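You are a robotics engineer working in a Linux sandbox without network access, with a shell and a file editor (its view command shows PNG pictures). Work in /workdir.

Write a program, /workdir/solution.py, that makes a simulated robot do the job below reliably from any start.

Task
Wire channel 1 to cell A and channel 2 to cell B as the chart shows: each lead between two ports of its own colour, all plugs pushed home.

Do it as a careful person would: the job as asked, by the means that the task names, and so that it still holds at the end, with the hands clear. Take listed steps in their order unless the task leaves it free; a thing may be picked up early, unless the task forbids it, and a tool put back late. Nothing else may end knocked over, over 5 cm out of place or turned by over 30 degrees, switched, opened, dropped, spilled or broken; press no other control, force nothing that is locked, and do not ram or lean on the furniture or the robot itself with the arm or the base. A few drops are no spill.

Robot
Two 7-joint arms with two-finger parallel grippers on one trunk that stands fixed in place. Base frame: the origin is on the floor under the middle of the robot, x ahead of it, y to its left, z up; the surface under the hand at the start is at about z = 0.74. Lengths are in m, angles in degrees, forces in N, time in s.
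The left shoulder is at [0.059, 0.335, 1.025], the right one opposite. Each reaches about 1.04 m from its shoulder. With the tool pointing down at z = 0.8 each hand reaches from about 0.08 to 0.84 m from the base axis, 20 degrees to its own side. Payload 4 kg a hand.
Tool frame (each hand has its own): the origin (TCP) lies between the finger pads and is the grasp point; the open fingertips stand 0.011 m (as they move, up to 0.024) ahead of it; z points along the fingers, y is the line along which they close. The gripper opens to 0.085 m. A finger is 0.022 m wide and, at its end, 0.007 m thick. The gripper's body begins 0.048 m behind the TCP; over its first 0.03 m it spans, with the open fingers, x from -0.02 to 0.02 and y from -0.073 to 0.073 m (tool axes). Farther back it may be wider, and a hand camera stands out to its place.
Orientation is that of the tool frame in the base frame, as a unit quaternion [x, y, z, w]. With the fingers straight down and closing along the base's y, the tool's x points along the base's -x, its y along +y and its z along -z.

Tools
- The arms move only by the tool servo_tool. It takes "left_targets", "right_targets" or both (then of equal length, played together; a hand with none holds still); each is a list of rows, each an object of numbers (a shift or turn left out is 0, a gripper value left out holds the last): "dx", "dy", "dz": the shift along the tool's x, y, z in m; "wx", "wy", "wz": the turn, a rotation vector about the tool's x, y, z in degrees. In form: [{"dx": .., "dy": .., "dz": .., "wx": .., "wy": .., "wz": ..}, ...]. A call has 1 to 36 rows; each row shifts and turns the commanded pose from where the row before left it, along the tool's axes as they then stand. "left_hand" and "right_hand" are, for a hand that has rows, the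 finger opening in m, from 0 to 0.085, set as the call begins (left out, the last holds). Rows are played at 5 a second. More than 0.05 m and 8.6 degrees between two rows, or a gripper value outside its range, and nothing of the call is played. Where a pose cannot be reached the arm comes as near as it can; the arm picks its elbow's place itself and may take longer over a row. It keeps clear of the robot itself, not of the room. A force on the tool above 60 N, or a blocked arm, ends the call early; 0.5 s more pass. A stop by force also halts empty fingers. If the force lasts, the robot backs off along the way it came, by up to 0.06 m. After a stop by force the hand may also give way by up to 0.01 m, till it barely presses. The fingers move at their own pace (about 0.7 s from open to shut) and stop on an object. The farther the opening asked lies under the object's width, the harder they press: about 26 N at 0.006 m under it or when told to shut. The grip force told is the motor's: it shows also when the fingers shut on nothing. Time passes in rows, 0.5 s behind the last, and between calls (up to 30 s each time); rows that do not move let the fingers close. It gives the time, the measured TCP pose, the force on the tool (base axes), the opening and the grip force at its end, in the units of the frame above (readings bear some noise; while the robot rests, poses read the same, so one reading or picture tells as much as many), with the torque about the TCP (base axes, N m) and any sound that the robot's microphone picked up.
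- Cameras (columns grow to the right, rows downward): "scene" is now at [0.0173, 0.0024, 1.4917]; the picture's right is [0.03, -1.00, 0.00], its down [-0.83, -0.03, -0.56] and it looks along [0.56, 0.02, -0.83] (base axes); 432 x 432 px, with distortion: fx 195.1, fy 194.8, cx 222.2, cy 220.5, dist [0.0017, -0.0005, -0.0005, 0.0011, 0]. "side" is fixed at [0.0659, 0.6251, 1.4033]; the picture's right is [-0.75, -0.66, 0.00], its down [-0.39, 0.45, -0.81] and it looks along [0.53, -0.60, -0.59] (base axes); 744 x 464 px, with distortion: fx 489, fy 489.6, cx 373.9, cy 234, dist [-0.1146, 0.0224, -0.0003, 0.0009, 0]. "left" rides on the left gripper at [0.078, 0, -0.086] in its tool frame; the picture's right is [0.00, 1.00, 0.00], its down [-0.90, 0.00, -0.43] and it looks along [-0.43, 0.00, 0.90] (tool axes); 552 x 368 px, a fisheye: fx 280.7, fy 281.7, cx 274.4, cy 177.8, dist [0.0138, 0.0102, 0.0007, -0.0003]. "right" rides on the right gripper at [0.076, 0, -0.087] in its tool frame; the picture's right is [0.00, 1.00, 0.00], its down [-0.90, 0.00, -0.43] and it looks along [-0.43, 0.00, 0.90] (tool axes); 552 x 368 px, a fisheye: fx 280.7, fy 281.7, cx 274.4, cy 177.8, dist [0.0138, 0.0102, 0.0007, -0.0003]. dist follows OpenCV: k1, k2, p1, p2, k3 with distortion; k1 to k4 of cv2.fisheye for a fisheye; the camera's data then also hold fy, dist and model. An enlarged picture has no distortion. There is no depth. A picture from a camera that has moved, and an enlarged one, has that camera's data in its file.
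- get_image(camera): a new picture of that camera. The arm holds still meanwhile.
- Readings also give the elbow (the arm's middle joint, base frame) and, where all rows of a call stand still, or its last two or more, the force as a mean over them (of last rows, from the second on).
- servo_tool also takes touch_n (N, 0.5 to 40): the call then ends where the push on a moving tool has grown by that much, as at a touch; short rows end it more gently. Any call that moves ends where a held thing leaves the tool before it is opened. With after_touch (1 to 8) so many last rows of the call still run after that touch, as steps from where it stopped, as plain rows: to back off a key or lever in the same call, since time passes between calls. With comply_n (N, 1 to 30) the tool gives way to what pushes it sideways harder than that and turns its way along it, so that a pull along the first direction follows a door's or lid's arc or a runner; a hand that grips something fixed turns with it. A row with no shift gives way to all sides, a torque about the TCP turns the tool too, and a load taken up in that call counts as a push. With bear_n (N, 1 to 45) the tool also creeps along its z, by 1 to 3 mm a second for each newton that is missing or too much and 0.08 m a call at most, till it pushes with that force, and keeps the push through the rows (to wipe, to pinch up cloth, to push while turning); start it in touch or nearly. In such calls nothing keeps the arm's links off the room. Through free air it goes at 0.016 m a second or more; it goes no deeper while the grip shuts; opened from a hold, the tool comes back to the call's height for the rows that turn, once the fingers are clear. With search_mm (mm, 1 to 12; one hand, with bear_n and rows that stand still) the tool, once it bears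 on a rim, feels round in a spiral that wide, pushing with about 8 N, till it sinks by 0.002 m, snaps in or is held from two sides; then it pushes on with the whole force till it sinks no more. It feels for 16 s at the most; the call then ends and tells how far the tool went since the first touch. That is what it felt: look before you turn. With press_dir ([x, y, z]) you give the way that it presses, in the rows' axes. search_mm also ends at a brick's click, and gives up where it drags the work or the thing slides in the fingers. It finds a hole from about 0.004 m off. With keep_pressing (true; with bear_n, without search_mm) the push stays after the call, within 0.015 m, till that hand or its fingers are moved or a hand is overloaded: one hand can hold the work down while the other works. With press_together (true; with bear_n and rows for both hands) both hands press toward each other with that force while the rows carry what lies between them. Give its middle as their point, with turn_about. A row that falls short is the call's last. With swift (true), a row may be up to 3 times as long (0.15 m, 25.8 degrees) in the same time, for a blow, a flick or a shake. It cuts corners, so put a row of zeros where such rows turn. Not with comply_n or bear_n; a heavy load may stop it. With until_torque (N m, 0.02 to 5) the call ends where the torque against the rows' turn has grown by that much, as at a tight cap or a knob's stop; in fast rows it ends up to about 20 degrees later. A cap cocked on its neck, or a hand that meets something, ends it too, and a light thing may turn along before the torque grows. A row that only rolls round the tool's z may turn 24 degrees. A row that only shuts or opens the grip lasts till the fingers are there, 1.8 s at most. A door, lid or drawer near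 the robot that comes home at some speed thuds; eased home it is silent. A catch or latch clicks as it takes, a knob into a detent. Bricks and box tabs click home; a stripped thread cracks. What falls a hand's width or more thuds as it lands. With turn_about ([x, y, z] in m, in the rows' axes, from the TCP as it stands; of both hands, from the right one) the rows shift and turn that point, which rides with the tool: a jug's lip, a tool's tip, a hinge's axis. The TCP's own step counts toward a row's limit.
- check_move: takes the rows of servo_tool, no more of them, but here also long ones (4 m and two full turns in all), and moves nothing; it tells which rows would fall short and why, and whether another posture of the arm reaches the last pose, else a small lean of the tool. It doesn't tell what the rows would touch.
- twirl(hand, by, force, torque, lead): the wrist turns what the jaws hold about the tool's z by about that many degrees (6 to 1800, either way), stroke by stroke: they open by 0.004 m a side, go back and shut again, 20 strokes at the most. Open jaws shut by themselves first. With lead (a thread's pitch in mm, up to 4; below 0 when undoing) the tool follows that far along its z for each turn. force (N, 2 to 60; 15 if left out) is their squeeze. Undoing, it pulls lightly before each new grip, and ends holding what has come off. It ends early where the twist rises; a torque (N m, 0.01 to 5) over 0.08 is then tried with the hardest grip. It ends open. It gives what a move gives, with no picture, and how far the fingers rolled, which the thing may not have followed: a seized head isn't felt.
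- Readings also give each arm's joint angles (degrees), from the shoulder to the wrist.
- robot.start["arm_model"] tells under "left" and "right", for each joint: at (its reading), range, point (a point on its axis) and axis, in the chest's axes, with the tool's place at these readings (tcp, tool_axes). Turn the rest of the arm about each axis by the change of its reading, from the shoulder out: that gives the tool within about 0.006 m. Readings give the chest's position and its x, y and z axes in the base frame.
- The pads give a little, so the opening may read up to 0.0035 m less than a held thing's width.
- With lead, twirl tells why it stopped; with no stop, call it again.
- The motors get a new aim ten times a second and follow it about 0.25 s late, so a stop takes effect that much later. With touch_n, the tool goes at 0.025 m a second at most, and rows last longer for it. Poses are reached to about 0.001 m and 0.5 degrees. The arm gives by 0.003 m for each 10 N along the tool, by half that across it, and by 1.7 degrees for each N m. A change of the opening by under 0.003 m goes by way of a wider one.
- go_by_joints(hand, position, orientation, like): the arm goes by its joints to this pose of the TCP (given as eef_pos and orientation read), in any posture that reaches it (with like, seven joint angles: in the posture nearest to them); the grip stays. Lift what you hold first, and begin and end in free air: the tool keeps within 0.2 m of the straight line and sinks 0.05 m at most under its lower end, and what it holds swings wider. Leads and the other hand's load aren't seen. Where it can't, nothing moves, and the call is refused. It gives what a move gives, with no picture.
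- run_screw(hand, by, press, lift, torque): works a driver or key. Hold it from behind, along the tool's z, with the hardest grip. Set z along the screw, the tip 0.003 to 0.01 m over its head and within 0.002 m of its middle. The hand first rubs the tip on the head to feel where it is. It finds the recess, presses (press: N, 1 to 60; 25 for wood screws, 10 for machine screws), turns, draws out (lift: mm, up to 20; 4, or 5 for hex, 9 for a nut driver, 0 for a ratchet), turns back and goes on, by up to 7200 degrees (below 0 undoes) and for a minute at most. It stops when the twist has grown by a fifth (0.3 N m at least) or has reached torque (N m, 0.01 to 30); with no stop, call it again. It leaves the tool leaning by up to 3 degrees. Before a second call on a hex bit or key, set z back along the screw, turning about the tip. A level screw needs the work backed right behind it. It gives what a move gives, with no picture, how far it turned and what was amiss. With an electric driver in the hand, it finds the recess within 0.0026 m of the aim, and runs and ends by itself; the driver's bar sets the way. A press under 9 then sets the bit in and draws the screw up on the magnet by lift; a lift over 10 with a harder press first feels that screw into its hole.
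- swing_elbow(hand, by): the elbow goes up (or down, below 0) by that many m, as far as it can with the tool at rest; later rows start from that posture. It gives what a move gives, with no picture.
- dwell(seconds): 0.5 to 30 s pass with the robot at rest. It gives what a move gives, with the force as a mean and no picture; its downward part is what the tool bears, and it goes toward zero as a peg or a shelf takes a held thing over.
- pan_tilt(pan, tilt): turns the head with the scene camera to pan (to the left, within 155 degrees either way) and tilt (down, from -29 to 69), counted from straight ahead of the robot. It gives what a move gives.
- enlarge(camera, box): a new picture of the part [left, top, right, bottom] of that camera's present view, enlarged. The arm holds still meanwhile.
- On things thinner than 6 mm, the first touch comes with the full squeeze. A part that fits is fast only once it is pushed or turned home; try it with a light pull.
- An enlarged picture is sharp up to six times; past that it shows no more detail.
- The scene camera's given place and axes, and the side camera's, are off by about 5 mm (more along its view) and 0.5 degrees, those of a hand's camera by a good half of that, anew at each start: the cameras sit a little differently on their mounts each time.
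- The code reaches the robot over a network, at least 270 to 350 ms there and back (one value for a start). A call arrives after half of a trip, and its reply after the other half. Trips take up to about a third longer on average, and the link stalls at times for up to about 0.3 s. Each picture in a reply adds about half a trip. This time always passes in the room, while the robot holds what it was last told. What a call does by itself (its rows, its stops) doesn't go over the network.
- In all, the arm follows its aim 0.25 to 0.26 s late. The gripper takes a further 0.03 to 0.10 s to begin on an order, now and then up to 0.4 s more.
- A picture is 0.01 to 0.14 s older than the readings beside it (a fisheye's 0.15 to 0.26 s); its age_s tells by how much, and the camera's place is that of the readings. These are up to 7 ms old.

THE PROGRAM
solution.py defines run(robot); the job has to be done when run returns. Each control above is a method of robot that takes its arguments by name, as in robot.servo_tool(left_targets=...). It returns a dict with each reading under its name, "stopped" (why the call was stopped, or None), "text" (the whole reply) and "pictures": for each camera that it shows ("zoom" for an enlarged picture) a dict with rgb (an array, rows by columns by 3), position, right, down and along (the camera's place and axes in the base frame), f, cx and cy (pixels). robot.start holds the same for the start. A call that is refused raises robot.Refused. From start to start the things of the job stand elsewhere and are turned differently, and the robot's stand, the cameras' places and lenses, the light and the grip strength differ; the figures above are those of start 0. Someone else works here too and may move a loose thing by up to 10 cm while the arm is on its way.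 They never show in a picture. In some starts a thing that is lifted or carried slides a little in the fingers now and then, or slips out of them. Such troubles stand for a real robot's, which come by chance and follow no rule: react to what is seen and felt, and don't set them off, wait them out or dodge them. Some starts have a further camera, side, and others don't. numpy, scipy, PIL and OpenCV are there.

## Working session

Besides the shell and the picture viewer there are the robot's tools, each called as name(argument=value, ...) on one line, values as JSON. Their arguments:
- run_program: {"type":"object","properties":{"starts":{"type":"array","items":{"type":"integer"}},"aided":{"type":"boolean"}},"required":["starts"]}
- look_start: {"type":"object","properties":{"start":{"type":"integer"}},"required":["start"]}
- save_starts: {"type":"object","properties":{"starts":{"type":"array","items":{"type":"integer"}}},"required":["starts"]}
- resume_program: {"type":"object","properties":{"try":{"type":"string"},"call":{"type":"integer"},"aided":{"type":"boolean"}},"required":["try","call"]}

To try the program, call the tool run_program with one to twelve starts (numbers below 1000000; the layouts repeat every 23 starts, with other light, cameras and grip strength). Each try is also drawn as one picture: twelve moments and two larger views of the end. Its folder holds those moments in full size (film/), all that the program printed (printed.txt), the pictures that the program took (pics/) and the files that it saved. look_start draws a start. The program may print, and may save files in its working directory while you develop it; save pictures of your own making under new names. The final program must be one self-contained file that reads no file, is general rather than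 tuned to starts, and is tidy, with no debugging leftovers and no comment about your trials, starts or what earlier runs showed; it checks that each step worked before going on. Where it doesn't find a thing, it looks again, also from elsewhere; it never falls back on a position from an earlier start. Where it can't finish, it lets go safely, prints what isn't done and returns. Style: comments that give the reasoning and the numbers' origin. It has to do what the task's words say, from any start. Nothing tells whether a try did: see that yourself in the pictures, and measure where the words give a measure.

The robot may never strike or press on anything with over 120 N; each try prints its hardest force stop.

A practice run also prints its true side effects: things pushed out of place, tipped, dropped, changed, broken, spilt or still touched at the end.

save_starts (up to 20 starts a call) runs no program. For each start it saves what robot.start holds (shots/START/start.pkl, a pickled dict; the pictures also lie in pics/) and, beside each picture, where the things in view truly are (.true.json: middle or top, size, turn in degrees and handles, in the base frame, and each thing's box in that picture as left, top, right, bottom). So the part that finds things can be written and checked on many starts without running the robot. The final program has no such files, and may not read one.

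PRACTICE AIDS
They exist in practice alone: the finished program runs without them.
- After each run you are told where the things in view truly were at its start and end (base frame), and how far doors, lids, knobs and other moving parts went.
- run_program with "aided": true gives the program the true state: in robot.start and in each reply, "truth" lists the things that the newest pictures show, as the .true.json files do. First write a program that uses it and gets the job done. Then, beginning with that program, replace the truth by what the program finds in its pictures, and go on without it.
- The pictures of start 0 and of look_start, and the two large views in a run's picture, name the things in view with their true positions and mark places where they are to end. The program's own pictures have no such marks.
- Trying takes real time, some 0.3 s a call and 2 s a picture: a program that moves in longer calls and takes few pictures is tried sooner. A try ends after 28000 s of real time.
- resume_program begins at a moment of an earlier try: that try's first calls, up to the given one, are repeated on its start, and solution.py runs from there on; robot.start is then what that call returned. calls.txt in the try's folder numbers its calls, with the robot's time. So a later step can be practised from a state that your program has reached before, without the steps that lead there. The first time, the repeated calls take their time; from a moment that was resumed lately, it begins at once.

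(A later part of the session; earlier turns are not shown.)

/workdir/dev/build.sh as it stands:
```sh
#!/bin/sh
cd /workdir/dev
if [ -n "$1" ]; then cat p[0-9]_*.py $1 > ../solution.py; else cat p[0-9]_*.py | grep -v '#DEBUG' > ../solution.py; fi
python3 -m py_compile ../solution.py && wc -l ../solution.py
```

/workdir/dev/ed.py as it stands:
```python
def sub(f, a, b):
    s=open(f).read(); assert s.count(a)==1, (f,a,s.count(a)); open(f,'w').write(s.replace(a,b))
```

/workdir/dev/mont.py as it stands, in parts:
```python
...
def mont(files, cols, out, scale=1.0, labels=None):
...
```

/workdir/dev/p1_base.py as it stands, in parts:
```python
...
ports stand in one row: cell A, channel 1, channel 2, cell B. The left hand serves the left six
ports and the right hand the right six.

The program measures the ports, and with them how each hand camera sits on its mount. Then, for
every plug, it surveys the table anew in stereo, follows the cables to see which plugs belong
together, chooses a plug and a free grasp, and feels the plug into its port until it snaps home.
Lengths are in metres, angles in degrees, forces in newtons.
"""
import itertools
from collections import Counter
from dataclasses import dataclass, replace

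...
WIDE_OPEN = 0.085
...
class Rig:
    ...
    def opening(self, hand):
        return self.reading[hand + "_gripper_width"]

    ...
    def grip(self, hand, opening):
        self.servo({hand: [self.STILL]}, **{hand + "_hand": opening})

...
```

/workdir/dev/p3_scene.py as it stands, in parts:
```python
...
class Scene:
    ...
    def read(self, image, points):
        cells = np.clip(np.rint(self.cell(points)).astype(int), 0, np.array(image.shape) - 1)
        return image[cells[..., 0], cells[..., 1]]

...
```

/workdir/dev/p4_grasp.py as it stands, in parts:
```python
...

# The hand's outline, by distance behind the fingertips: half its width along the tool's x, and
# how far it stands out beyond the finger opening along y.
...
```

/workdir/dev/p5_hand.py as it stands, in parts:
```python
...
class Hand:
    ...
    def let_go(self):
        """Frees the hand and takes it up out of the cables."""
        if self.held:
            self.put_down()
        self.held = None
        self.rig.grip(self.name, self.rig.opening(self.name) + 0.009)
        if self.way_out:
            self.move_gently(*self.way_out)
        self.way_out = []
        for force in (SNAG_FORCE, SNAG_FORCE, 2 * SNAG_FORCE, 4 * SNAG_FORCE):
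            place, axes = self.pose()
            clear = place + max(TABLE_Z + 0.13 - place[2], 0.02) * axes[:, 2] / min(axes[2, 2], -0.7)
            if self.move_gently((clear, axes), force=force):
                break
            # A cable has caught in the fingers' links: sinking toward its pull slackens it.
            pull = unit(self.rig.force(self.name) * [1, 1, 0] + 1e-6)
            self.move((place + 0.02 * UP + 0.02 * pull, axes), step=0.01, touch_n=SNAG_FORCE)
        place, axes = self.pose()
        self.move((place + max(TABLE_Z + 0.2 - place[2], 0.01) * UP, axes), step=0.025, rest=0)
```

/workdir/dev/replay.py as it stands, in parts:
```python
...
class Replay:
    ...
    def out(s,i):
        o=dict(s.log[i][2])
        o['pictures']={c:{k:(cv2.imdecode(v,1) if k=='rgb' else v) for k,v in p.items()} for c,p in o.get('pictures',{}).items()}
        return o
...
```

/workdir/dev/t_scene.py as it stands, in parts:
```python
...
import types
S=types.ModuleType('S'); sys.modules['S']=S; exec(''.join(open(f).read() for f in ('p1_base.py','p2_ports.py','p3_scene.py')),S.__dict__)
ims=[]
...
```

```bash
cd /workdir/dev && cat p6_plan.py; cat rec.py
```

```text
# ------------------------------------------------------------------------------------ planning

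def mate_of(port, ports):
    """The port that the chart joins to this one."""
    return next(other for other in ports if other is not port and (other.hand, other.colour) == (port.hand, port.colour))


class Lead:
    """A lead that is not yet finished: its two plugs and the ports where they belong."""

    def __init__(self, plugs, ports):
        self.plugs, self.ports = plugs, ports
        self.loose = [(plug, port) for plug, port in zip(plugs, ports) if not plug.port]
        self.points = np.concatenate([part for plug in plugs for part in (balls_of(plug)[:, :3], plug.cable[:HALF_CABLE])])
        # Finished, it is an arch of the cable's length that sags to the bench within 14 cm.
        t = np.linspace(0, 1, 70)[:, None]
        start, end = (plug_at(port).along(-TAIL_BEHIND) for port in ports)
        for reach in np.arange(0.05, 0.25, 0.005):
            out = 3 * t * (1 - t) * reach
            arch = start + (end - start) * t ** 2 * (3 - 2 * t) - out * ports[0].inward
            arch -= np.interp(out, (0, 0.045, 0.10, 0.14), (0, 0.009, 0.029, 0.042)) * UP
            if np.linalg.norm(np.diff(arch, axis=0), axis=1).sum() > CABLE_LENGTH:
                break
        # Its place is foreseen to about 8 mm.
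        self.arch = cable_balls(arch, 0.008)

    def lies_on(self, other):
        """From 0 to 1. Leads may be woven; what counts most is who is on top close to its plugs."""
        apart = self.points[:, None] - other.points
        crossings = self.points[np.nonzero((np.linalg.norm(apart[..., :2], axis=2) < 0.0045) & (apart[..., 2] > 0.001))[0]]
        nearest = min(np.linalg.norm(crossings - plug.place, axis=1).min(initial=1.0) for plug in self.plugs)
        return min(len(crossings) / 3, 1) * np.interp(nearest, (0.08, 0.18), (1, 0.4))

    def hooking_cost(self, plug, port):
        """Lifted out of this lead's arch and taken to the other side, a plug would hook both leads taut."""
        ahead, left, _ = ((self.arch[:, :3] - plug.place) @ plug_at(port).axes).T
        return 10 * (port.hand != self.ports[0].hand and left.min() < 0 < left.max() and ahead.min() < 0)

    def harm_to(self, plug, port, scene):
        """How much harder another plug is to bring to its port once this lead is finished."""
        return (Surroundings(scene, plug, [self]).hindrance(plug) - Surroundings(scene, plug).hindrance(plug)
                + self.hooking_cost(plug, port))


def open_leads(scene, ports):
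    leads, left = [], lambda thing: scene.row.left(thing.place)
    for colour in COLOURS:
        plugs = [plug for plug in scene.coloured(colour) if plug.partner]
        free = [port for port in ports if port.colour == colour and all(plug.port is not port for plug in scene.plugs)]
        leads += [Lead((plug, plug.partner), (plug.port, mate_of(plug.port, ports))) for plug in plugs
                  if plug.port and not plug.partner.port and mate_of(plug.port, ports) in free]
        # Loose leads keep their order from left to right, and so do the two plugs of each.
        loose = [(plug, plug.partner) for plug in plugs
                 if not plug.port and not plug.partner.port and left(plug) > left(plug.partner)]
        pairs = [pair for pair in zip(free, free[1:]) if pair[0].hand == pair[1].hand]
        count = min(len(loose), len(pairs))
        matches = [list(zip(*match)) for match in itertools.product(itertools.permutations(loose, count),
                                                                    itertools.combinations(pairs, count))]
        leads += [Lead(*lead) for lead in min(matches, key=lambda match: sum(
            (sum(map(left, ends)) - sum(map(left, pair))) ** 2 for ends, pair in match))]
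    return leads


def best_order(scene, leads):
    """A lead that is lifted drags along what lies on it, and a finished one covers the bench.

    So upper leads go first, then those that cover few loose plugs; a begun lead is finished first.
    """
    def harm(first, later):
        # Covered plugs count little, as they can be moved away beforehand.
        covering = sum(np.clip(first.harm_to(plug, port, scene), 0, 12) / 3 for plug, port in later.loose)
        spans = [sorted(scene.row.left(np.array([plug.place, port.place]))) for plug, port in first.loose]
        sweeping = sum(low < scene.row.left(plug.place) < high for low, high in spans for plug, _ in later.loose) / 2
        return 16 * later.lies_on(first) + 8 * (len(later.loose) < len(first.loose)) + covering + sweeping

    harms = {pair: harm(*pair) for pair in itertools.permutations(leads, 2)}
    return min(itertools.permutations(leads), key=lambda order: sum(harms[pair] for pair in itertools.combinations(order, 2)))


def shift_tasks(scene, plug, port, finished, tried, cost):
    """Ways to move a plug to where it is easy to grasp, also once some other leads are finished."""
    around, later = Surroundings(scene, plug), Surroundings(scene, plug, finished)
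    later.soft = np.concatenate([later.soft, around.soft])
    grasps = [cable_grasp(plug, around, tried, tilt) for tilt in (0, 8) if not plug.port]
    if plug.misfit < DOUBTFUL:
        grasps += [body_grasp(plug, around, tried, tilt) for tilt in TILTS]
        if abs(wrap(plug.yaw - scene.row.yaw)) > 60:
            grasps.append(body_grasp(plug, around, tried, 0, turn=180))
    spots = [(grasp, *best_spot(grasp, later, plug.partner, port)) for grasp in grasps]
    return [Task(cost + grasp.cost + spot_cost, grasp, spot=spot) for grasp, spot_cost, spot in spots if spot]


def insert_tasks(scene, plug, port, tried, cost):
    around = Surroundings(scene, plug)
    grasps = [body_grasp(plug, around, tried, tilt) for tilt in TILTS if plug.misfit < DOUBTFUL]
    return [Task(cost + grasp.cost, grasp, port, back=way_back(grasp, around)) for grasp in grasps]


def first_end_cost(scene, plug, port, other_port):
    """What speaks against beginning a lead with this plug."""
    left, partner = scene.row.left, plug.partner
    # Carried past its partner, the plug makes a loop in the cable; far from it, it drags it along.
    looping = (left(port.place) - left(partner.place)) * np.sign(left(port.place) - left(other_port.place)) < 0.02
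    stretch = np.linalg.norm(plug_at(port).along(-TAIL_BEHIND) - partner.along(-TAIL_BEHIND)) - 0.7 * CABLE_LENGTH
    # The cable pushes a partner that lies before the port on, to where the seated plug covers it.
    covering = scene.row.before(partner.place) < 0.11 and abs(left(port.place) - left(partner.place)) < 0.035
    return 7 * looping + max(stretch, 0) / 0.012 + 8 * covering + np.linalg.norm(port.place - plug.place) / 0.15


def lead_tasks(scene, lead, others, tried):
    """What could be done next for one lead."""
    # Both ends have to be taken, so beginning with the easier one saves nothing.
    left_over = {plug: Surroundings(scene, plug.partner, gone=plug).hindrance(plug.partner) for plug, _ in lead.loose}
    left_over = {plug: cost - min(left_over.values()) for plug, cost in left_over.items()}
    tasks = []
    for plug, port in lead.loose:
        cost = 0 if plug.partner.port else first_end_cost(scene, plug, port, lead.ports[port is lead.ports[0]])
        tasks += insert_tasks(scene, plug, port, tried, cost + left_over[plug])
    direct = min([task.cost for task in tasks] + [30])
    for plug, port in lead.loose:
        tasks += shift_tasks(scene, plug, port, [], tried, 8 + left_over[plug])
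    # Plugs that this lead would bury are moved out of its way first.
    for other in others:
        finished = [each for each in [lead, *others] if each is not other]
        for plug, port in other.loose:
            if (harm := lead.harm_to(plug, port, scene)) > 6:
                tasks += shift_tasks(scene, plug, port, finished, tried, direct - harm)
    return tasks


def miswired(scene, ports):
    """Seated plugs whose lead does not go, or cannot go, to the port that the chart asks for."""
    holder = {plug.port: plug for plug in scene.plugs}
    return [plug for plug in scene.seated() if plug.partner
            and (holder.get(mate_of(plug.port, ports), plug.partner) is not plug.partner
                 or plug.partner.port not in (None, mate_of(plug.port, ports)))]


def ranked_tasks(scene, ports, record):
    """Everything that could be done next, the best first."""
    def ranked(tasks):
        return sorted(tasks, key=lambda task: task.cost)

    # What is wrong at a port is put right before more leads cover it.
    for plug in sorted(record.to_pull(scene, ports), key=lambda plug: abs(scene.row.left(plug.place))):
        yield from ranked(shift_tasks(scene, plug, plug.port, [], record.tried, 0))
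    for plug in record.to_push(scene):
        yield from ranked(insert_tasks(scene, plug, plug.port, [], 0))
    order, tasks = best_order(scene, open_leads(scene, ports)), []
    for rank, lead in enumerate(order):
        # A lead that is very hard to get at gives way to the next one.
        tasks = ranked(tasks + [replace(task, cost=task.cost + 25 * rank) for task in lead_tasks(
            scene, lead, [other for other in order if other is not lead], record.tried)])
        while tasks and tasks[0].cost < 25 * (rank + 1):
            yield tasks.pop(0)
    yield from tasks
    for plug in record.to_press_home(scene):
        yield from ranked(insert_tasks(scene, plug, plug.port, [], 0))


def choose(hands, row, tasks):
    """The first task that a hand can reach, with that hand. A port's own hand has measured it."""
    for task in itertools.islice(tasks, 60):
        on_left = row.left((task.port or task.grasp.plug).place) > 0
        for hand in hands if on_left else hands[::-1]:
            if hand.can_reach(task):
                return hand, task
        print("  unreachable", round(task.grasp.plug.yaw), round(task.cost))  #DEBUG
    return None, None


# ------------------------------------------------------------------------------------- the job

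# Twelve plugs take twelve rounds; the rest is for clearing the way and for second tries.
MOST_ROUNDS = 80
SECOND_LOOKS = ((0.05, 0.05), (-0.03, -0.06), (0.07, -0.04), (-0.02, 0.08))


class Record:
    """What has been tried, and what is known of the ports beyond what a survey shows.

    A plug counts as home only if it was heard to snap in: a cable pinched behind it holds it out
    by just 2 mm, and the survey sees its gap to 1 mm as a rule but at worst to 3.
    """

    def __init__(self):
        self.tried, self.joined = [], {}
        self.snapped, self.tugged = set(), set()
        self.pushes, self.pulls = Counter(), Counter()

    def saw(self, scene, ports):
        for plug in scene.seated():
            if plug.gap(plug.port) > 0.005:
                self.snapped.discard(plug.port)
            if plug.partner and plug.partner.port is mate_of(plug.port, ports):
                self.joined[plug.port] = plug.partner.port

    def begin(self, task):
        self.tried.append(task.grasp.path[0])
        seated_in = task.grasp.plug.port
        if seated_in and task.port:
            self.pushes[seated_in] += 1
            self.tugged.discard(seated_in)
        elif seated_in:
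            self.pulls[seated_in] += 1
        elif task.port:
            self.snapped.discard(task.port)
            self.pushes[task.port] = 0
            self.joined.pop(self.joined.pop(task.port, None), None)

    def heard_snap(self, port):
        self.tried.pop()
        self.snapped.add(port)
        self.tugged.discard(port)

    def to_push(self, scene):
        return [plug for plug in scene.seated() if plug.port not in self.snapped and not self.pushes[plug.port]]

    def to_pull(self, scene, ports):
        blocked = [plug for plug in scene.seated() if plug.port not in self.snapped and self.pushes[plug.port]]
        return [plug for plug in blocked + miswired(scene, ports) if self.pulls[plug.port] < 4]

    def to_press_home(self, scene):
        """Plugs that seem to stand out; after a tug on the cables the least sign of it will do."""
        return [plug for plug in scene.seated() if self.pushes[plug.port] < 2
                and plug.gap(plug.port) > (0.0008 if plug.port in self.tugged else 0.003)]

    def faults(self, scene, ports):
        filled = [plug.port for plug in scene.seated()]
        return ([f"the {port.name} is empty" for port in ports if port not in filled]
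                + [f"the plug in the {port.name} is not home" for port in filled if port not in self.snapped]
                + [f"the lead in the {plug.port.name} goes elsewhere" for plug in miswired(scene, ports)])


def wire(rig, hands, row, ports):
    """Works until a survey shows the wiring complete; gives what is still amiss."""
    record, idle = Record(), 0
    for count in itertools.count():
        scene = survey(rig, row, ports, record.joined, SECOND_LOOKS[count % len(SECOND_LOOKS)])
        record.saw(scene, ports)
        hand, task = choose(hands, row, ranked_tasks(scene, ports, record))
        idle = 0 if task else idle + 1
        faults = record.faults(scene, ports)
        if count == MOST_ROUNDS or idle > len(SECOND_LOOKS) or not (task or faults):
            print("gaps", [round(float(plug.gap(plug.port)) * 1000, 1) for plug in scene.seated()])  #DEBUG
            return faults
        if not task:
            continue
        describe(task, hand, row)  #DEBUG
        record.begin(task)
        try:
            if hand.perform(task):
                record.heard_snap(task.port)
        except Setback as setback:
            print(f"Trying again, as {setback}.")
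        hand.let_go()
        if hand.snagged:
            record.tugged |= {port for port in ports if abs(row.left(port.place) - row.left(hand.pose()[0])) < 0.22}


def run(robot):
    rig = Rig(robot)
    hands = []
    try:
        row, ports = find_ports(rig)
        hands = [Hand(rig, name, row) for name in HANDS]
        amiss = wire(rig, hands, row, ports)
    except (GiveUp, robot.Refused) as trouble:
        amiss = [f"the wiring was broken off: {trouble}"]
        for hand in hands:
            if hand.pose()[0][2] < TABLE_Z + 0.15:
                hand.let_go()
    print("Not done: " + "; ".join(amiss) if amiss else "All twelve plugs are home.")


_plain_run = run
_BGR = {'red': (40, 40, 220), 'green': (60, 160, 30), 'yellow': (30, 190, 230)}


def _draw(sc, k=1.25):
    im = np.full(sc.maps['red'].shape + (3,), 235, np.uint8)
    H = np.zeros(im.shape[:2])
    for c in sc.maps:
        m = (sc.maps[c] > 0) & (sc.heights[c] >= H); H[m] = sc.heights[c][m]
        im[m] = np.clip(np.array(_BGR[c]) * (1 - np.clip((sc.heights[c][m, None] - 0.745) / 0.09, 0, 0.6)), 0, 255)
    im = cv2.resize(im, None, fx=k, fy=k, interpolation=cv2.INTER_NEAREST)
    px = lambda p: ((sc.cell(p)[..., ::-1] + 0.5) * k).astype(np.int32)
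    for p in sc.plugs:
        q = p.place + np.array([[.015, .006, 0], [.033, 0, 0], [.015, -.006, 0], [-.015, -.006, 0], [-.015, .006, 0]]) @ p.axes.T
        cv2.polylines(im, [px(q)], True, (255, 0, 0) if p.port is None else (255, 0, 255), 1)
        if p.cable is not None:
            for u in px(p.cable[:HALF_CABLE:2]): cv2.circle(im, tuple(map(int, u)), 1, (0, 0, 0), -1)
    return im[:330, 80:-80]


def describe(task, hand, row):
    grasp = task.grasp; plug = grasp.plug
    print("T", task.port.name.replace(" port of", "").replace("channel ", "ch") if task.port else plug.colour + " shift", ("PUSH" if task.port else "PULL") * bool(plug.port), hand.name, "from %.0f %.0f z%.0f yaw %.0f p%.0f" % (row.before(plug.place) * 1000, row.left(plug.place) * 1000, (plug.place[2] - TABLE_Z) * 1000, plug.yaw, plug.pitch),
          "to %.0f %.0f yaw %.0f" % (row.before(task.spot.place) * 1000, row.left(task.spot.place) * 1000, task.spot.yaw) if task.spot else "", "cost %.0f/%.0f" % (task.cost, grasp.cost),
          "tilt", round(np.degrees(np.arccos(min(1, -grasp.axes[2, 2])))), "open", round(grasp.opening * 1000), "entry", (plug.axes.T @ (grasp.path[0] - plug.place) * 1000).round()[:2], "back", round(task.back * 1000), "stalk", round(grasp.stalk * 1000))


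def run(robot):
    import pickle, time, builtins
    log, scenes, notes = [], [], []

    class Rec:
        start = robot.start
        Refused = robot.Refused

        def __getattr__(self, name):
            def call(**kw):
                t0 = (time.process_time(), time.time())
                out = getattr(robot, name)(**kw)
                small = dict(out)
                if "pictures" in small:
                    small["pictures"] = {c: {k: (cv2.imencode(".png", np.asarray(v))[1] if k == "rgb" else v) for k, v in p.items()} for c, p in out["pictures"].items()}
                log.append((name, kw, small, t0))
                return out
            return call

    init = Scene.__init__

    def recorded(self, *args):
        init(self, *args)
        cv2.imwrite("scene%02d.png" % len(scenes), _draw(self))
        globals()["print"]("S%d call %d plugs %d sure %d seated %d paired %d" % (len(scenes), len(log), len(self.plugs), sum(p.misfit < DOUBTFUL for p in self.plugs), sum(p.port is not None for p in self.plugs), sum(p.partner is not None for p in self.plugs)))
        open('notes.txt', 'w').write('\n'.join(notes) + '\n')
        scenes.append((len(log), len(self.views), [p.name for p in args[2]]))
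    Scene.__init__ = recorded
    globals()["print"] = lambda *a: notes.append(" ".join(map(str, a)).replace("Trying again, as", "  !"))
    try:
        _plain_run(Rec())
    finally:
        Scene.__init__ = init
        pickle.dump(({k: v for k, v in robot.start.items() if k != "pictures"}, log), open("log.pkl", "wb"))
        pickle.dump(scenes, open("scenes.pkl", "wb"))
        open("notes.txt", "w").write("\n".join(notes) + "\n")
        builtins.print(notes[-1][:150], sum(n.startswith("T") for n in notes), "tasks", sum("!" in n for n in notes), "setbacks")
```

```bash
cd /workdir && ls; ls shots | head -40; cat shots/0/pics/*scene*.true.json 2>/dev/null | head -60; ls shots/0 shots/0/pics
```

```text
__pycache__
dev
pics
runs
shots
solution.py
start0
0
1
10
11
12
13
14
15
16
17
18
19
2
20
21
22
3
4
5
6
7
8
9
{"time_s": 0.0, "things": [{"name": "red patch lead", "centre": [0.456, -0.055, 0.745], "corners": [[0.391, -0.088, 0.745], [0.412, -0.11, 0.744], [0.538, -0.019, 0.746], [0.512, 0.002, 0.746]], "top_z": 0.746, "box": [225, 220, 252, 249]}, {"name": "red banana plug", "centre": [0.536, 0.013, 0.746], "size": [0.012, 0.012, 0.057], "yaw": -64.0, "tilt": 90, "foot_top_z": [0.74, 0.752], "box": [221, 216, 226, 225]}, {"name": "red banana plug", "centre": [0.56, -0.005, 0.746], "size": [0.012, 0.012, 0.057], "yaw": -57.0, "tilt": 90, "foot_top_z": [0.74, 0.752], "box": [224, 211, 230, 220]}, {"name": "green patch lead", "centre": [0.45, 0.352, 0.743], "corners": [[0.379, 0.353, 0.742], [0.525, 0.308, 0.746], [0.537, 0.349, 0.746], [0.385, 0.382, 0.742]], "top_z": 0.746, "box": [135, 219, 160, 250]}, {"name": "green banana plug", "centre": [0.562, 0.341, 0.746], "size": [0.012, 0.012, 0.057], "yaw": -107.0, "tilt": 90, "foot_top_z": [0.74, 0.752], "box": [152, 210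, 158, 219]}, {"name": "green banana plug", "centre": [0.55, 0.301, 0.746], "size": [0.012, 0.012, 0.057], "yaw": -107.0, "tilt": 90, "foot_top_z": [0.74, 0.752], "box": [159, 211, 166, 221]}, {"name": "yellow patch lead", "centre": [0.459, -0.068, 0.743], "corners": [[0.392, -0.059, 0.742], [0.52, -0.112, 0.746], [0.554, -0.077, 0.746], [0.408, -0.025, 0.742]], "top_z": 0.746, "box": [231, 218, 251, 250]}, {"name": "yellow banana plug", "centre": [0.581, -0.082, 0.746], "size": [0.012, 0.012, 0.057], "yaw": -100.0, "tilt": 90, "foot_top_z": [0.74, 0.752]}, {"name": "yellow banana plug", "centre": [0.547, -0.117, 0.746], "size": [0.012, 0.012, 0.057], "yaw": -99.0, "tilt": 90, "foot_top_z": [0.74, 0.752]}, {"name": "red patch lead", "centre": [0.395, 0.22, 0.743], "corners": [[0.326, 0.212, 0.742], [0.475, 0.189, 0.747], [0.483, 0.231, 0.746], [0.326, 0.242, 0.742]], "top_z": 0.747, "box": [165, 229, 185, 264]}, {"name": "red banana plug", "centre": [0.509, 0.228, 0.746], "size": [0.012, 0.012, 0.057], "yaw": -97.0, "tilt": 90, "foot_top_z": [0.74, 0.752], "box": [175, 219, 179, 229]}, {"name": "red banana plug", "centre": [0.501, 0.186, 0.746], "size": [0.012, 0.012, 0.057], "yaw": -95.0, "tilt": 89, "foot_top_z": [0.74, 0.753], "box": [184, 220, 187, 230]}, {"name": "green patch lead", "centre": [0.385, -0.179, 0.743], "corners": [[0.315, -0.188, 0.742], [0.465, -0.212, 0.746], [0.472, -0.17, 0.746], [0.317, -0.158, 0.742]], "top_z": 0.746, "box": [261, 234, 274, 269]}, {"name": "green banana plug", "centre": [0.498, -0.174, 0.746], "size": [0.012, 0.012, 0.057], "yaw": -99.0, "tilt": 90, "foot_top_z": [0.74, 0.752], "box": [263, 223, 266, 234]}, {"name": "green banana plug", "centre": [0.492, -0.215, 0.746], "size": [0.012, 0.012, 0.057], "yaw": -99.0, "tilt": 90, "foot_top_z":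 [0.74, 0.752], "box": [272, 224, 276, 235]}, {"name": "yellow patch lead", "centre": [0.465, 0.161, 0.743], "corners": [[0.399, 0.173, 0.746], [0.532, 0.105, 0.746], [0.549, 0.143, 0.746], [0.412, 0.206, 0.745]], "top_z": 0.746, "box": [178, 217, 204, 247]}]}shots/0:
pics
start.pkl

shots/0/pics:
000_left.json
000_left.png
000_left.true.json
000_right.json
000_right.png
000_right.true.json
000_scene.json
000_scene.png
000_scene.true.json
000_side.json
000_side.png
000_side.true.json
```

```bash
cd /workdir && ls tries 2>/dev/null | tail -30; cat dev/sm.py
```

```text
import sys,re
for d in sys.argv[1:]:
    print('==',d); cur=''
    for l in open('/workdir/runs/%s/notes.txt'%d):
        l=l.rstrip()
        if l.startswith('S'):
            w=l.split()
            if cur: print(cur)
            cur=w[0]+('' if w[4]==w[6]==w[10]=='12' else '(%s/%s/%s)'%(w[4],w[6],w[10]))+':'+w[8]
        elif l.startswith('T'): cur+=re.sub(r' +',' ',l[1:]).replace(' back 0','').replace(' stalk 0','').replace(' z6 ',' ').replace(' p0 ',' ').replace(' p-0 ',' ').replace(' tilt 18','').replace(' open 26','').replace(' entry [-3. 0.]','').replace(' entry [-3. -0.]','').replace('from ','').replace('cost ','c')
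        elif l.startswith('  in'): cur+=' +' if 'snap' in l else ' [no snap %s]'%l.split('[')[1].split()[0]
        elif l.startswith('  stop'): cur+=' STOP'+l[6:l.index(']')+1]
        elif l.startswith(('  !','  unreach')): cur+=l[1:]
        elif not l.startswith(' '): cur+=' | '+l
    print(cur)
```

```bash
cd /workdir/dev && cat load.py; cat mont.py; ls ../runs | tail -30; for d in ../runs/013_*; do grep -h -A1 "held" $d/notes.txt | paste - - - 2>/dev/null | head -0; done
python3 - <<'E'
import glob,re
rows=[]
for f in sorted(glob.glob('/workdir/runs/01[23]_*/notes.txt')):
    L=open(f).read().split('\n')
    T=None
    for i,l in enumerate(L):
        if l.startswith('T '): T=l
        if l.startswith('  held'):
            m=re.search(r'pitch (\S+) (\S+) (\S+)',l)
            p,b,mf=map(float,m.groups())
            tilt=int(re.search(r'tilt (\d+)',T).group(1)); pp=int(re.search(r' p(-?\d+)',T).group(1))
            entry=re.search(r'entry \[(.*?)\]',T).group(1)
            nxt=L[i+1]
            rows.append((abs(p)>6,tilt,f.split('/')[-2],p,b,mf,pp,entry,'snap' in nxt,nxt[:70]))
import collections
print(collections.Counter((r[0],r[1],r[8]) for r in rows))
for r in sorted(rows):
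    if r[0] or not r[8]: print(r)
E
```

```text
from replay import *
import types
from mont import mont
np.set_printoptions(linewidth=200,suppress=True)
S=types.ModuleType('S'); sys.modules['S']=S; exec(compile(''.join(open(f).read() for f in sorted(glob.glob('p[0-9]_*.py'))),'S','exec'),S.__dict__)
import os
def context(d):
    """row, ports, rig (mounts, whites) of a recorded run, using the present code"""
    f=d+'/ctx.pkl'; r=Replay(d); rig=S.Rig(r)
    if not os.path.exists(f):
        row,ports=S.find_ports(rig); pickle.dump(((row.middle,row.yaw),[tuple(vars(p).values()) for p in ports],rig.mount,rig.white),open(f,'wb'))
    row,ports,rig.mount,rig.white=pickle.load(open(f,'rb'))
    return r,rig,S.Row(*row),[S.Port(*p) for p in ports]
def view_at(r,rig,i):
    h=r.log[i][1]['camera']; return S.View(r.out(i)['pictures']['zoom'],rig.white[h],rig.mount[h])
def scene_args(d,k,ctx=None):
    r,rig,row,ports=ctx or context(d)
    i,n,names=pickle.load(open(d+'/scenes.pkl','rb'))[k]
    idx=[j for j in range(i) if r.log[j][0]=='enlarge'][-n:]
    return row,[view_at(r,rig,j) for j in idx],ports,{}
import cv2, numpy as np, sys
def mont(files, cols, out, scale=1.0, labels=None):
    ims=[cv2.imread(f) if isinstance(f,str) else f for f in files]
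    ims=[cv2.resize(i,None,fx=scale,fy=scale,interpolation=cv2.INTER_AREA if scale<1 else cv2.INTER_CUBIC) for i in ims]
    h=max(i.shape[0] for i in ims); w=max(i.shape[1] for i in ims)
    rows=(len(ims)+cols-1)//cols
    M=np.zeros((rows*h,cols*w,3),np.uint8)
    for k,i in enumerate(ims):
        i=i.copy()
        l=labels[k] if labels else (files[k][-22:] if isinstance(files[k],str) else str(k))
        cv2.putText(i,str(l),(3,14),0,0.45,(255,0,255),1)
        M[k//cols*h:k//cols*h+i.shape[0],k%cols*w:k%cols*w+i.shape[1]]=i
    cv2.imwrite(out,M)
if __name__=='__main__':
    mont(sys.argv[4:],int(sys.argv[2]),sys.argv[1],float(sys.argv[3]))
011_start18
011_start2
011_start20
011_start4
011_start7
011_start8
012_start26
012_start28
012_start29
012_start32
012_start33
012_start34
012_start35
012_start36
012_start37
012_start38
012_start39
012_start42
013_start1012
013_start1017
013_start1019
013_start44
013_start45
013_start49
013_start52
013_start55
013_start57
013_start59
013_start61
013_start65
Counter({(False, 18, True): 206, (False, 28, True): 32, (False, 18, False): 10, (False, 14, True): 7, (False, 10, True): 7, (False, 13, True): 4, (True, 28, False): 4, (False, 28, False): 3, (False, 8, True): 2, (False, 6, True): 2, (False, 1, False): 2, (False, 17, True): 2, (False, 20, True): 2, (False, 15, True): 2, (False, 5, True): 2, (False, 24, False): 1, (True, 23, False): 1, (False, 10, False): 1, (False, 37, True): 1, (False, 22, False): 1, (False, 21, True): 1, (False, 7, True): 1, (True, 28, True): 1, (False, 15, False): 1, (False, 11, False): 1, (False, 19, True): 1, (False, 11, True): 1, (True, 4, True): 1, (False, 9, True): 1, (False, 9, False): 1})
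(False, 1, '012_start29', -1.5, -7.4, 0.27, 17, ' -6. -19.', False, '  in [ 3.8 -1.   0.3] [0.0001, -0.0003, 0.001] None [-9.5  2.3  3. ] 1')
(False, 1, '012_start29', 2.5, -7.4, 0.32, 17, ' -6. -19.', False, '  in [ 9.6 -0.8 -6.7] [0.013, 0.0002, 0.0004] None [0.9 0.1 0.7] 1136.')
(False, 9, '013_start65', -0.6, 5.3, 0.12, 9, ' -5. -37.', False, '  in [14.6  0.1  1.2] [0.0115, 0.0005, 0.0022] None [-2.4 -0.5  0.4] 9')
(False, 10, '012_start29', -5.6, -14.3, 0.17, 18, '-12.  -0.', False, '  in [32.9 -3.9 -6. ] [0.0258, -0.0028, -0.0037] None [-5.7 -0.8  0.8]')
(False, 11, '013_start44', -0.2, 4.4, 0.14, 7, '-4. 11.', False, '  in [14.8  0.7  1.5] [0.013, 0.0022, 0.0034] None [ 0.  -0.6 -0.6] 69')
(False, 15, '013_start44', -0.7, 5.1, 0.19, 3, '-13.   0.', False, '  in [12.7  1.6  2.1] [0.0132, 0.0014, 0.0043] None [-1.6 -0.6 -1.5] 5')
(False, 18, '012_start29', -1.2, 14.3, 0.16, 0, '0. 0.', False, '  in [13.6 -2.3  1.7] [0.0018, -0.0022, 0.0027] None [-8.2 -1.2  2.4] ')
(False, 18, '012_start29', -0.8, 1.9, 0.26, 0, '-3. -0.', False, '  in [ 7.7 -5.3 -1.6] [0.0068, -0.003, -0.0003] None [-6.5  0.6  1.7] ')
(False, 18, '012_start29', 1.1, 1.9, 0.24, 0, '-3. -0.', False, '  in [ 1.9 -4.3 -2.6] [0.0031, -0.0048, 0.0005] None [-7.8 -0.4  1.7] ')
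(False, 18, '012_start42', -1.0, 6.5, 0.15, 0, '-0. 37.', False, '  in [13.5 -0.2  1.2] [0.0113, 0.0006, 0.0021] None [-0.6 -0.3 -0.1] 5')
(False, 18, '013_start1012', 1.2, 3.5, 0.1, 0, '0. 0.', False, '  in [14.7  0.5 -0.5] [0.0032, 0.0023, -0.0002] None [-4.2 -2.7 -7.5] ')
(False, 18, '013_start1019', -0.3, 4.1, 0.17, 0, ' -3. -12.', False, '  in [15.5  1.2  1. ] [0.0147, 0.0016, 0.0049] None [-0.3  1.1 -1.6] 4')
(False, 18, '013_start49', 0.2, 4.3, 0.13, 0, '-3.  0.', False, '  in [16.6  1.3  0.4] [0.0154, 0.0015, 0.0041] None [-2.  -0.3 -1.3] 5')
(False, 18, '013_start57', -0.5, 2.4, 0.09, 0, '-3. 28.', False, '  ! held like this the plug cannot be pushed home.')
(False, 18, '013_start59', -1.3, 3.7, 0.14, 0, '-3. -0.', False, '  in [14.1 -1.   0.5] [0.0107, -0.0007, 0.0001] None [-4.7 -0.2  0.9] ')
(False, 18, '013_start59', -0.3, 5.8, 0.13, 0, '0. 0.', False, '  in [13.7 -0.1  0.9] [0.0113, 0.0, 0.0037] None [-1.9 -0.2 -0.5] 753.')
(False, 22, '012_start32', 0.0, 7.4, 0.27, -4, ' -2. -26.', False, '  in [10.  -0.8  3.7] [0.0117, -0.0013, 0.0058] None [-1.7  1.   0.7] ')
(False, 24, '012_start29', 4.0, -22.1, 0.34, 4, '-13.  -0.', False, '  in [22.4  2.7 -6.4] [0.0018, 0.0032, -0.003] None [-7.7 -2.3  1.3] 3')
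(False, 28, '012_start32', -1.4, 3.9, 0.26, 0, '0. 0.', False, '  in [16.1 -0.6  0.1] [0.0099, -0.0003, 0.0023] None [-2.5  0.6  0.8] ')
(False, 28, '012_start36', -0.8, 3.8, 0.21, 0, '-13.   0.', False, '  in [19.2 -1.5  0.9] [0.007, -0.0019, 0.0012] None [-8.7  8.5  2.4] 2')
(False, 28, '013_start1019', -0.7, 2.4, 0.32, 0, '-3. -0.', False, '  in [0.2 0.5 7.2] [0.0003, -0.0003, 0.0071] None [-7.8  3.   0.4] 755')
(True, 4, '013_start61', -6.1, 3.4, 0.33, 6, '-3.  0.', True, '  in [19.9  0.1 -4. ] [0.0185, 0.001, 0.0] snap [-0.6 -0.9  0. ] 440.6')
(True, 23, '012_start29', 9.0, -2.3, 0.18, -5, '-3. -0.', False, '  in [ 9.2 -2.2  1.5] [0.0007, -0.0014, 0.0027] None [-8.9  2.4 -2. ] ')
(True, 28, '012_start32', -6.2, 2.4, 0.16, 0, '-3.  0.', False, '  in [11.6 -0.8  2.2] [0.0111, -0.0003, 0.0051] None [-1.8 -0.9 -1.5] ')
(True, 28, '013_start1012', -6.8, -0.5, 0.11, 0, '-13.  20.', False, '  in [34.7  4.9 -5.9] [0.0376, 0.0048, 0.0014] None [-0.2  0.7  0.6] 4')
(True, 28, '013_start1017', 8.5, -8.3, 0.2, 0, '-8.  0.', True, '  in [15.9 -0.6 -4.4] [0.0195, -0.0013, 0.0041] snap [ 0.6 -0.2  0.3] ')
(True, 28, '013_start1019', -12.3, 2.4, 0.11, 0, '-3. -0.', False, '  in [ 3.4 -0.9 -1.4] [0.0001, -0.0007, -0.0002] None [-6.8 -0.6 -0.6]')
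(True, 28, '013_start45', -8.8, -0.0, 0.13, 0, '-13. -20.', False, '  in [36.6  3.5 -5.2] [0.0376, 0.0043, 0.0015] None [-0.2 -0.5  0.1] 3')
```

```bash
cd /workdir/dev && export OMP_NUM_THREADS=1 OPENBLAS_NUM_THREADS=1 && python3 - <<'E'
from load import *
import collections
seen={}
for d in sorted(glob.glob('/workdir/runs/01[0-3]_*')):
    s=int(d.split('start')[-1])
    if os.path.exists(d+'/log.pkl'): seen[s%23]=d
print(sorted(seen))
ims=[];lab=[]
for k in sorted(seen):
    r=Replay(seen[k])
    idx=[j for j in range(len(r.log)) if r.log[j][0]=='enlarge'][:2]
    ims.append(np.hstack([np.asarray(r.out(j)['pictures']['zoom']['rgb'])[:,:,::-1][60:400] for j in idx]));lab.append(k)
    del r
mont(ims,3,'m.png',0.55,lab)
E
```

```text
[0, 1, 2, 3, 4, 5, 6, 7, 8, 9, 10, 11, 12, 13, 14, 15, 16, 17, 18, 19, 20, 21, 22]
```

View /workdir/dev/m.png

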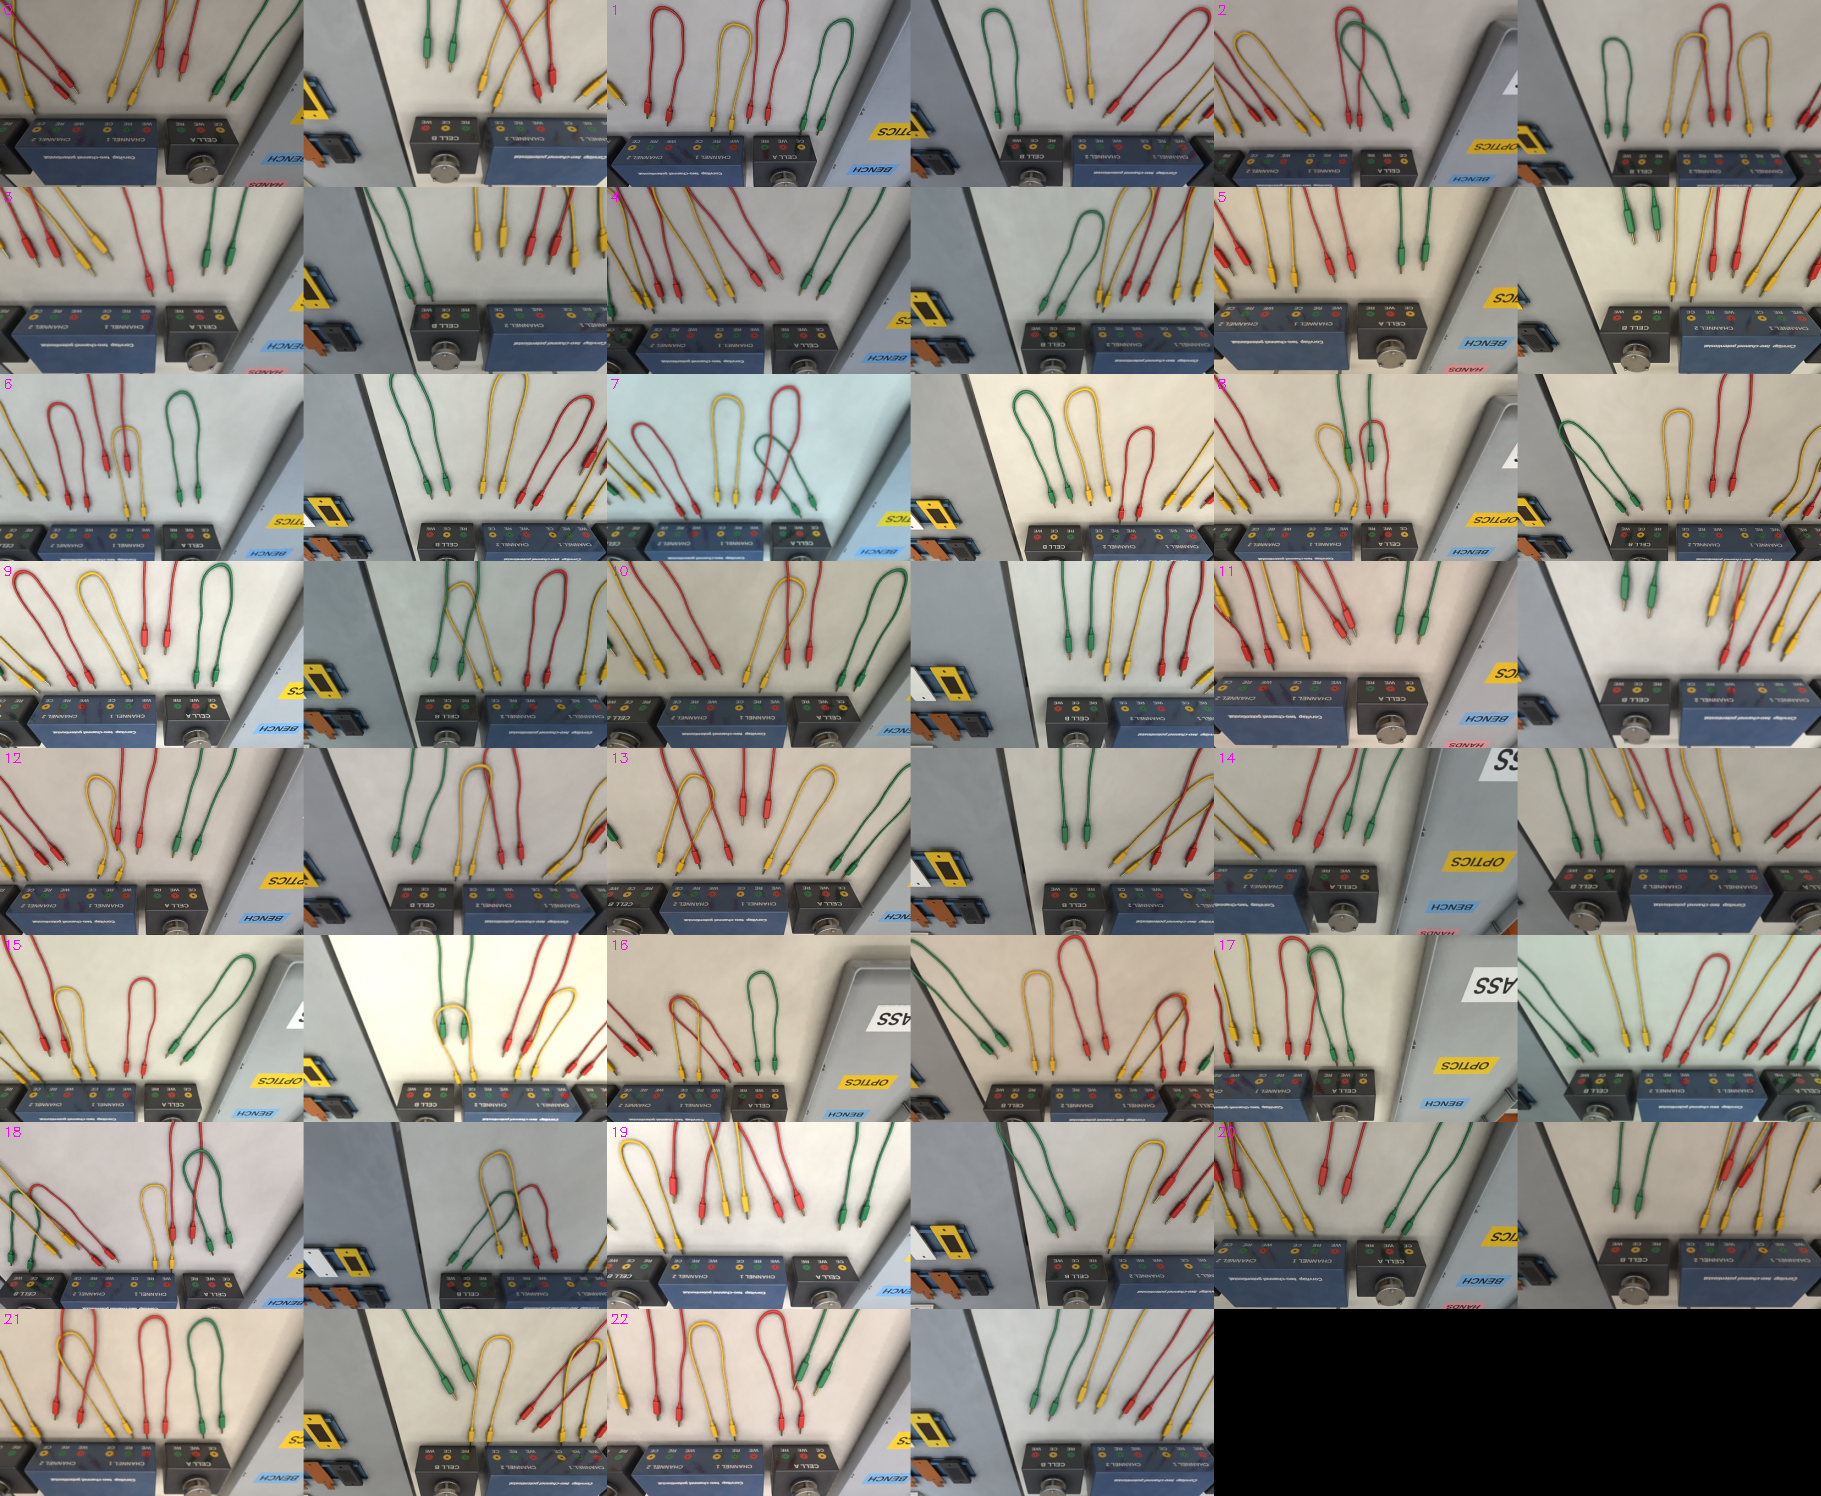

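```bash
cd /workdir/dev && python3 - <<'E'
from ed import sub
sub('p1_base.py','''ports and the right hand the right six.
''','''ports and the right hand the right six; where one cannot reach, the other steps in.
''')
sub('p1_base.py','''together, chooses a plug and a free grasp, and feels the plug into its port until it snaps home.
''','''together, chooses a plug and a free grasp, and feels the plug into its port until it snaps home.
Plugs that are hard to grasp, or that a finished lead would bury, are first laid elsewhere. After
any setback, such as a slip or a lead that has moved, the hand lets go and the next survey decides
afresh. The job ends with a survey that shows every lead between its two ports.

''')
sub('p4_grasp.py','''# The hand's outline, by distance behind the fingertips''','''# All choices are weighed in one unit of cost: a millimetre of missing clearance round the fingers.
# The extra round that it takes to lay a plug elsewhere counts as 8 of them.
SHIFT_COST = 8

# The hand's outline, by distance behind the fingertips''')
sub('p6_plan.py','tried, 8 + left_over[plug])','tried, SHIFT_COST + left_over[plug])')
sub('p5_hand.py','self.rig.grip(self.name, self.rig.opening(self.name) + 0.009)','''# Opened by only 9 mm, the fingers leave the neighbouring plugs alone.
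        self.rig.grip(self.name, min(self.rig.opening(self.name) + 0.009, WIDE_OPEN))''')
E
./build.sh && python3 - <<'E'
import ast,re
src=open('/workdir/solution.py').read()
t=ast.parse(src)
names=set()
for n in ast.walk(t):
    if isinstance(n,(ast.FunctionDef,ast.ClassDef)): names.add(n.name)
for n in t.body:
    if isinstance(n,ast.Assign):
        for x in ast.walk(n.targets[0]):
            if isinstance(x,ast.Name): names.add(x.id)
    if isinstance(n,(ast.Import,ast.ImportFrom)):
        for a in n.names: names.add(a.asname or a.name)
print([n for n in names if len(re.findall(r'\b%s\b'%n,src))<2])
print(max(len(l) for l in src.split('\n')), sum(len(l)>120 for l in src.split('\n')))
print([l for l in src.split('\n') if 'print' in l or 'open(' in l or 'truth' in l])
E
./build.sh rec.py
```

```text
1655 ../solution.py
[]
134 17
['            print(f"Trying again, as {setback}.")', '    print("Not done: " + "; ".join(amiss) if amiss else "All twelve plugs are home.")']
1729 ../solution.py
```

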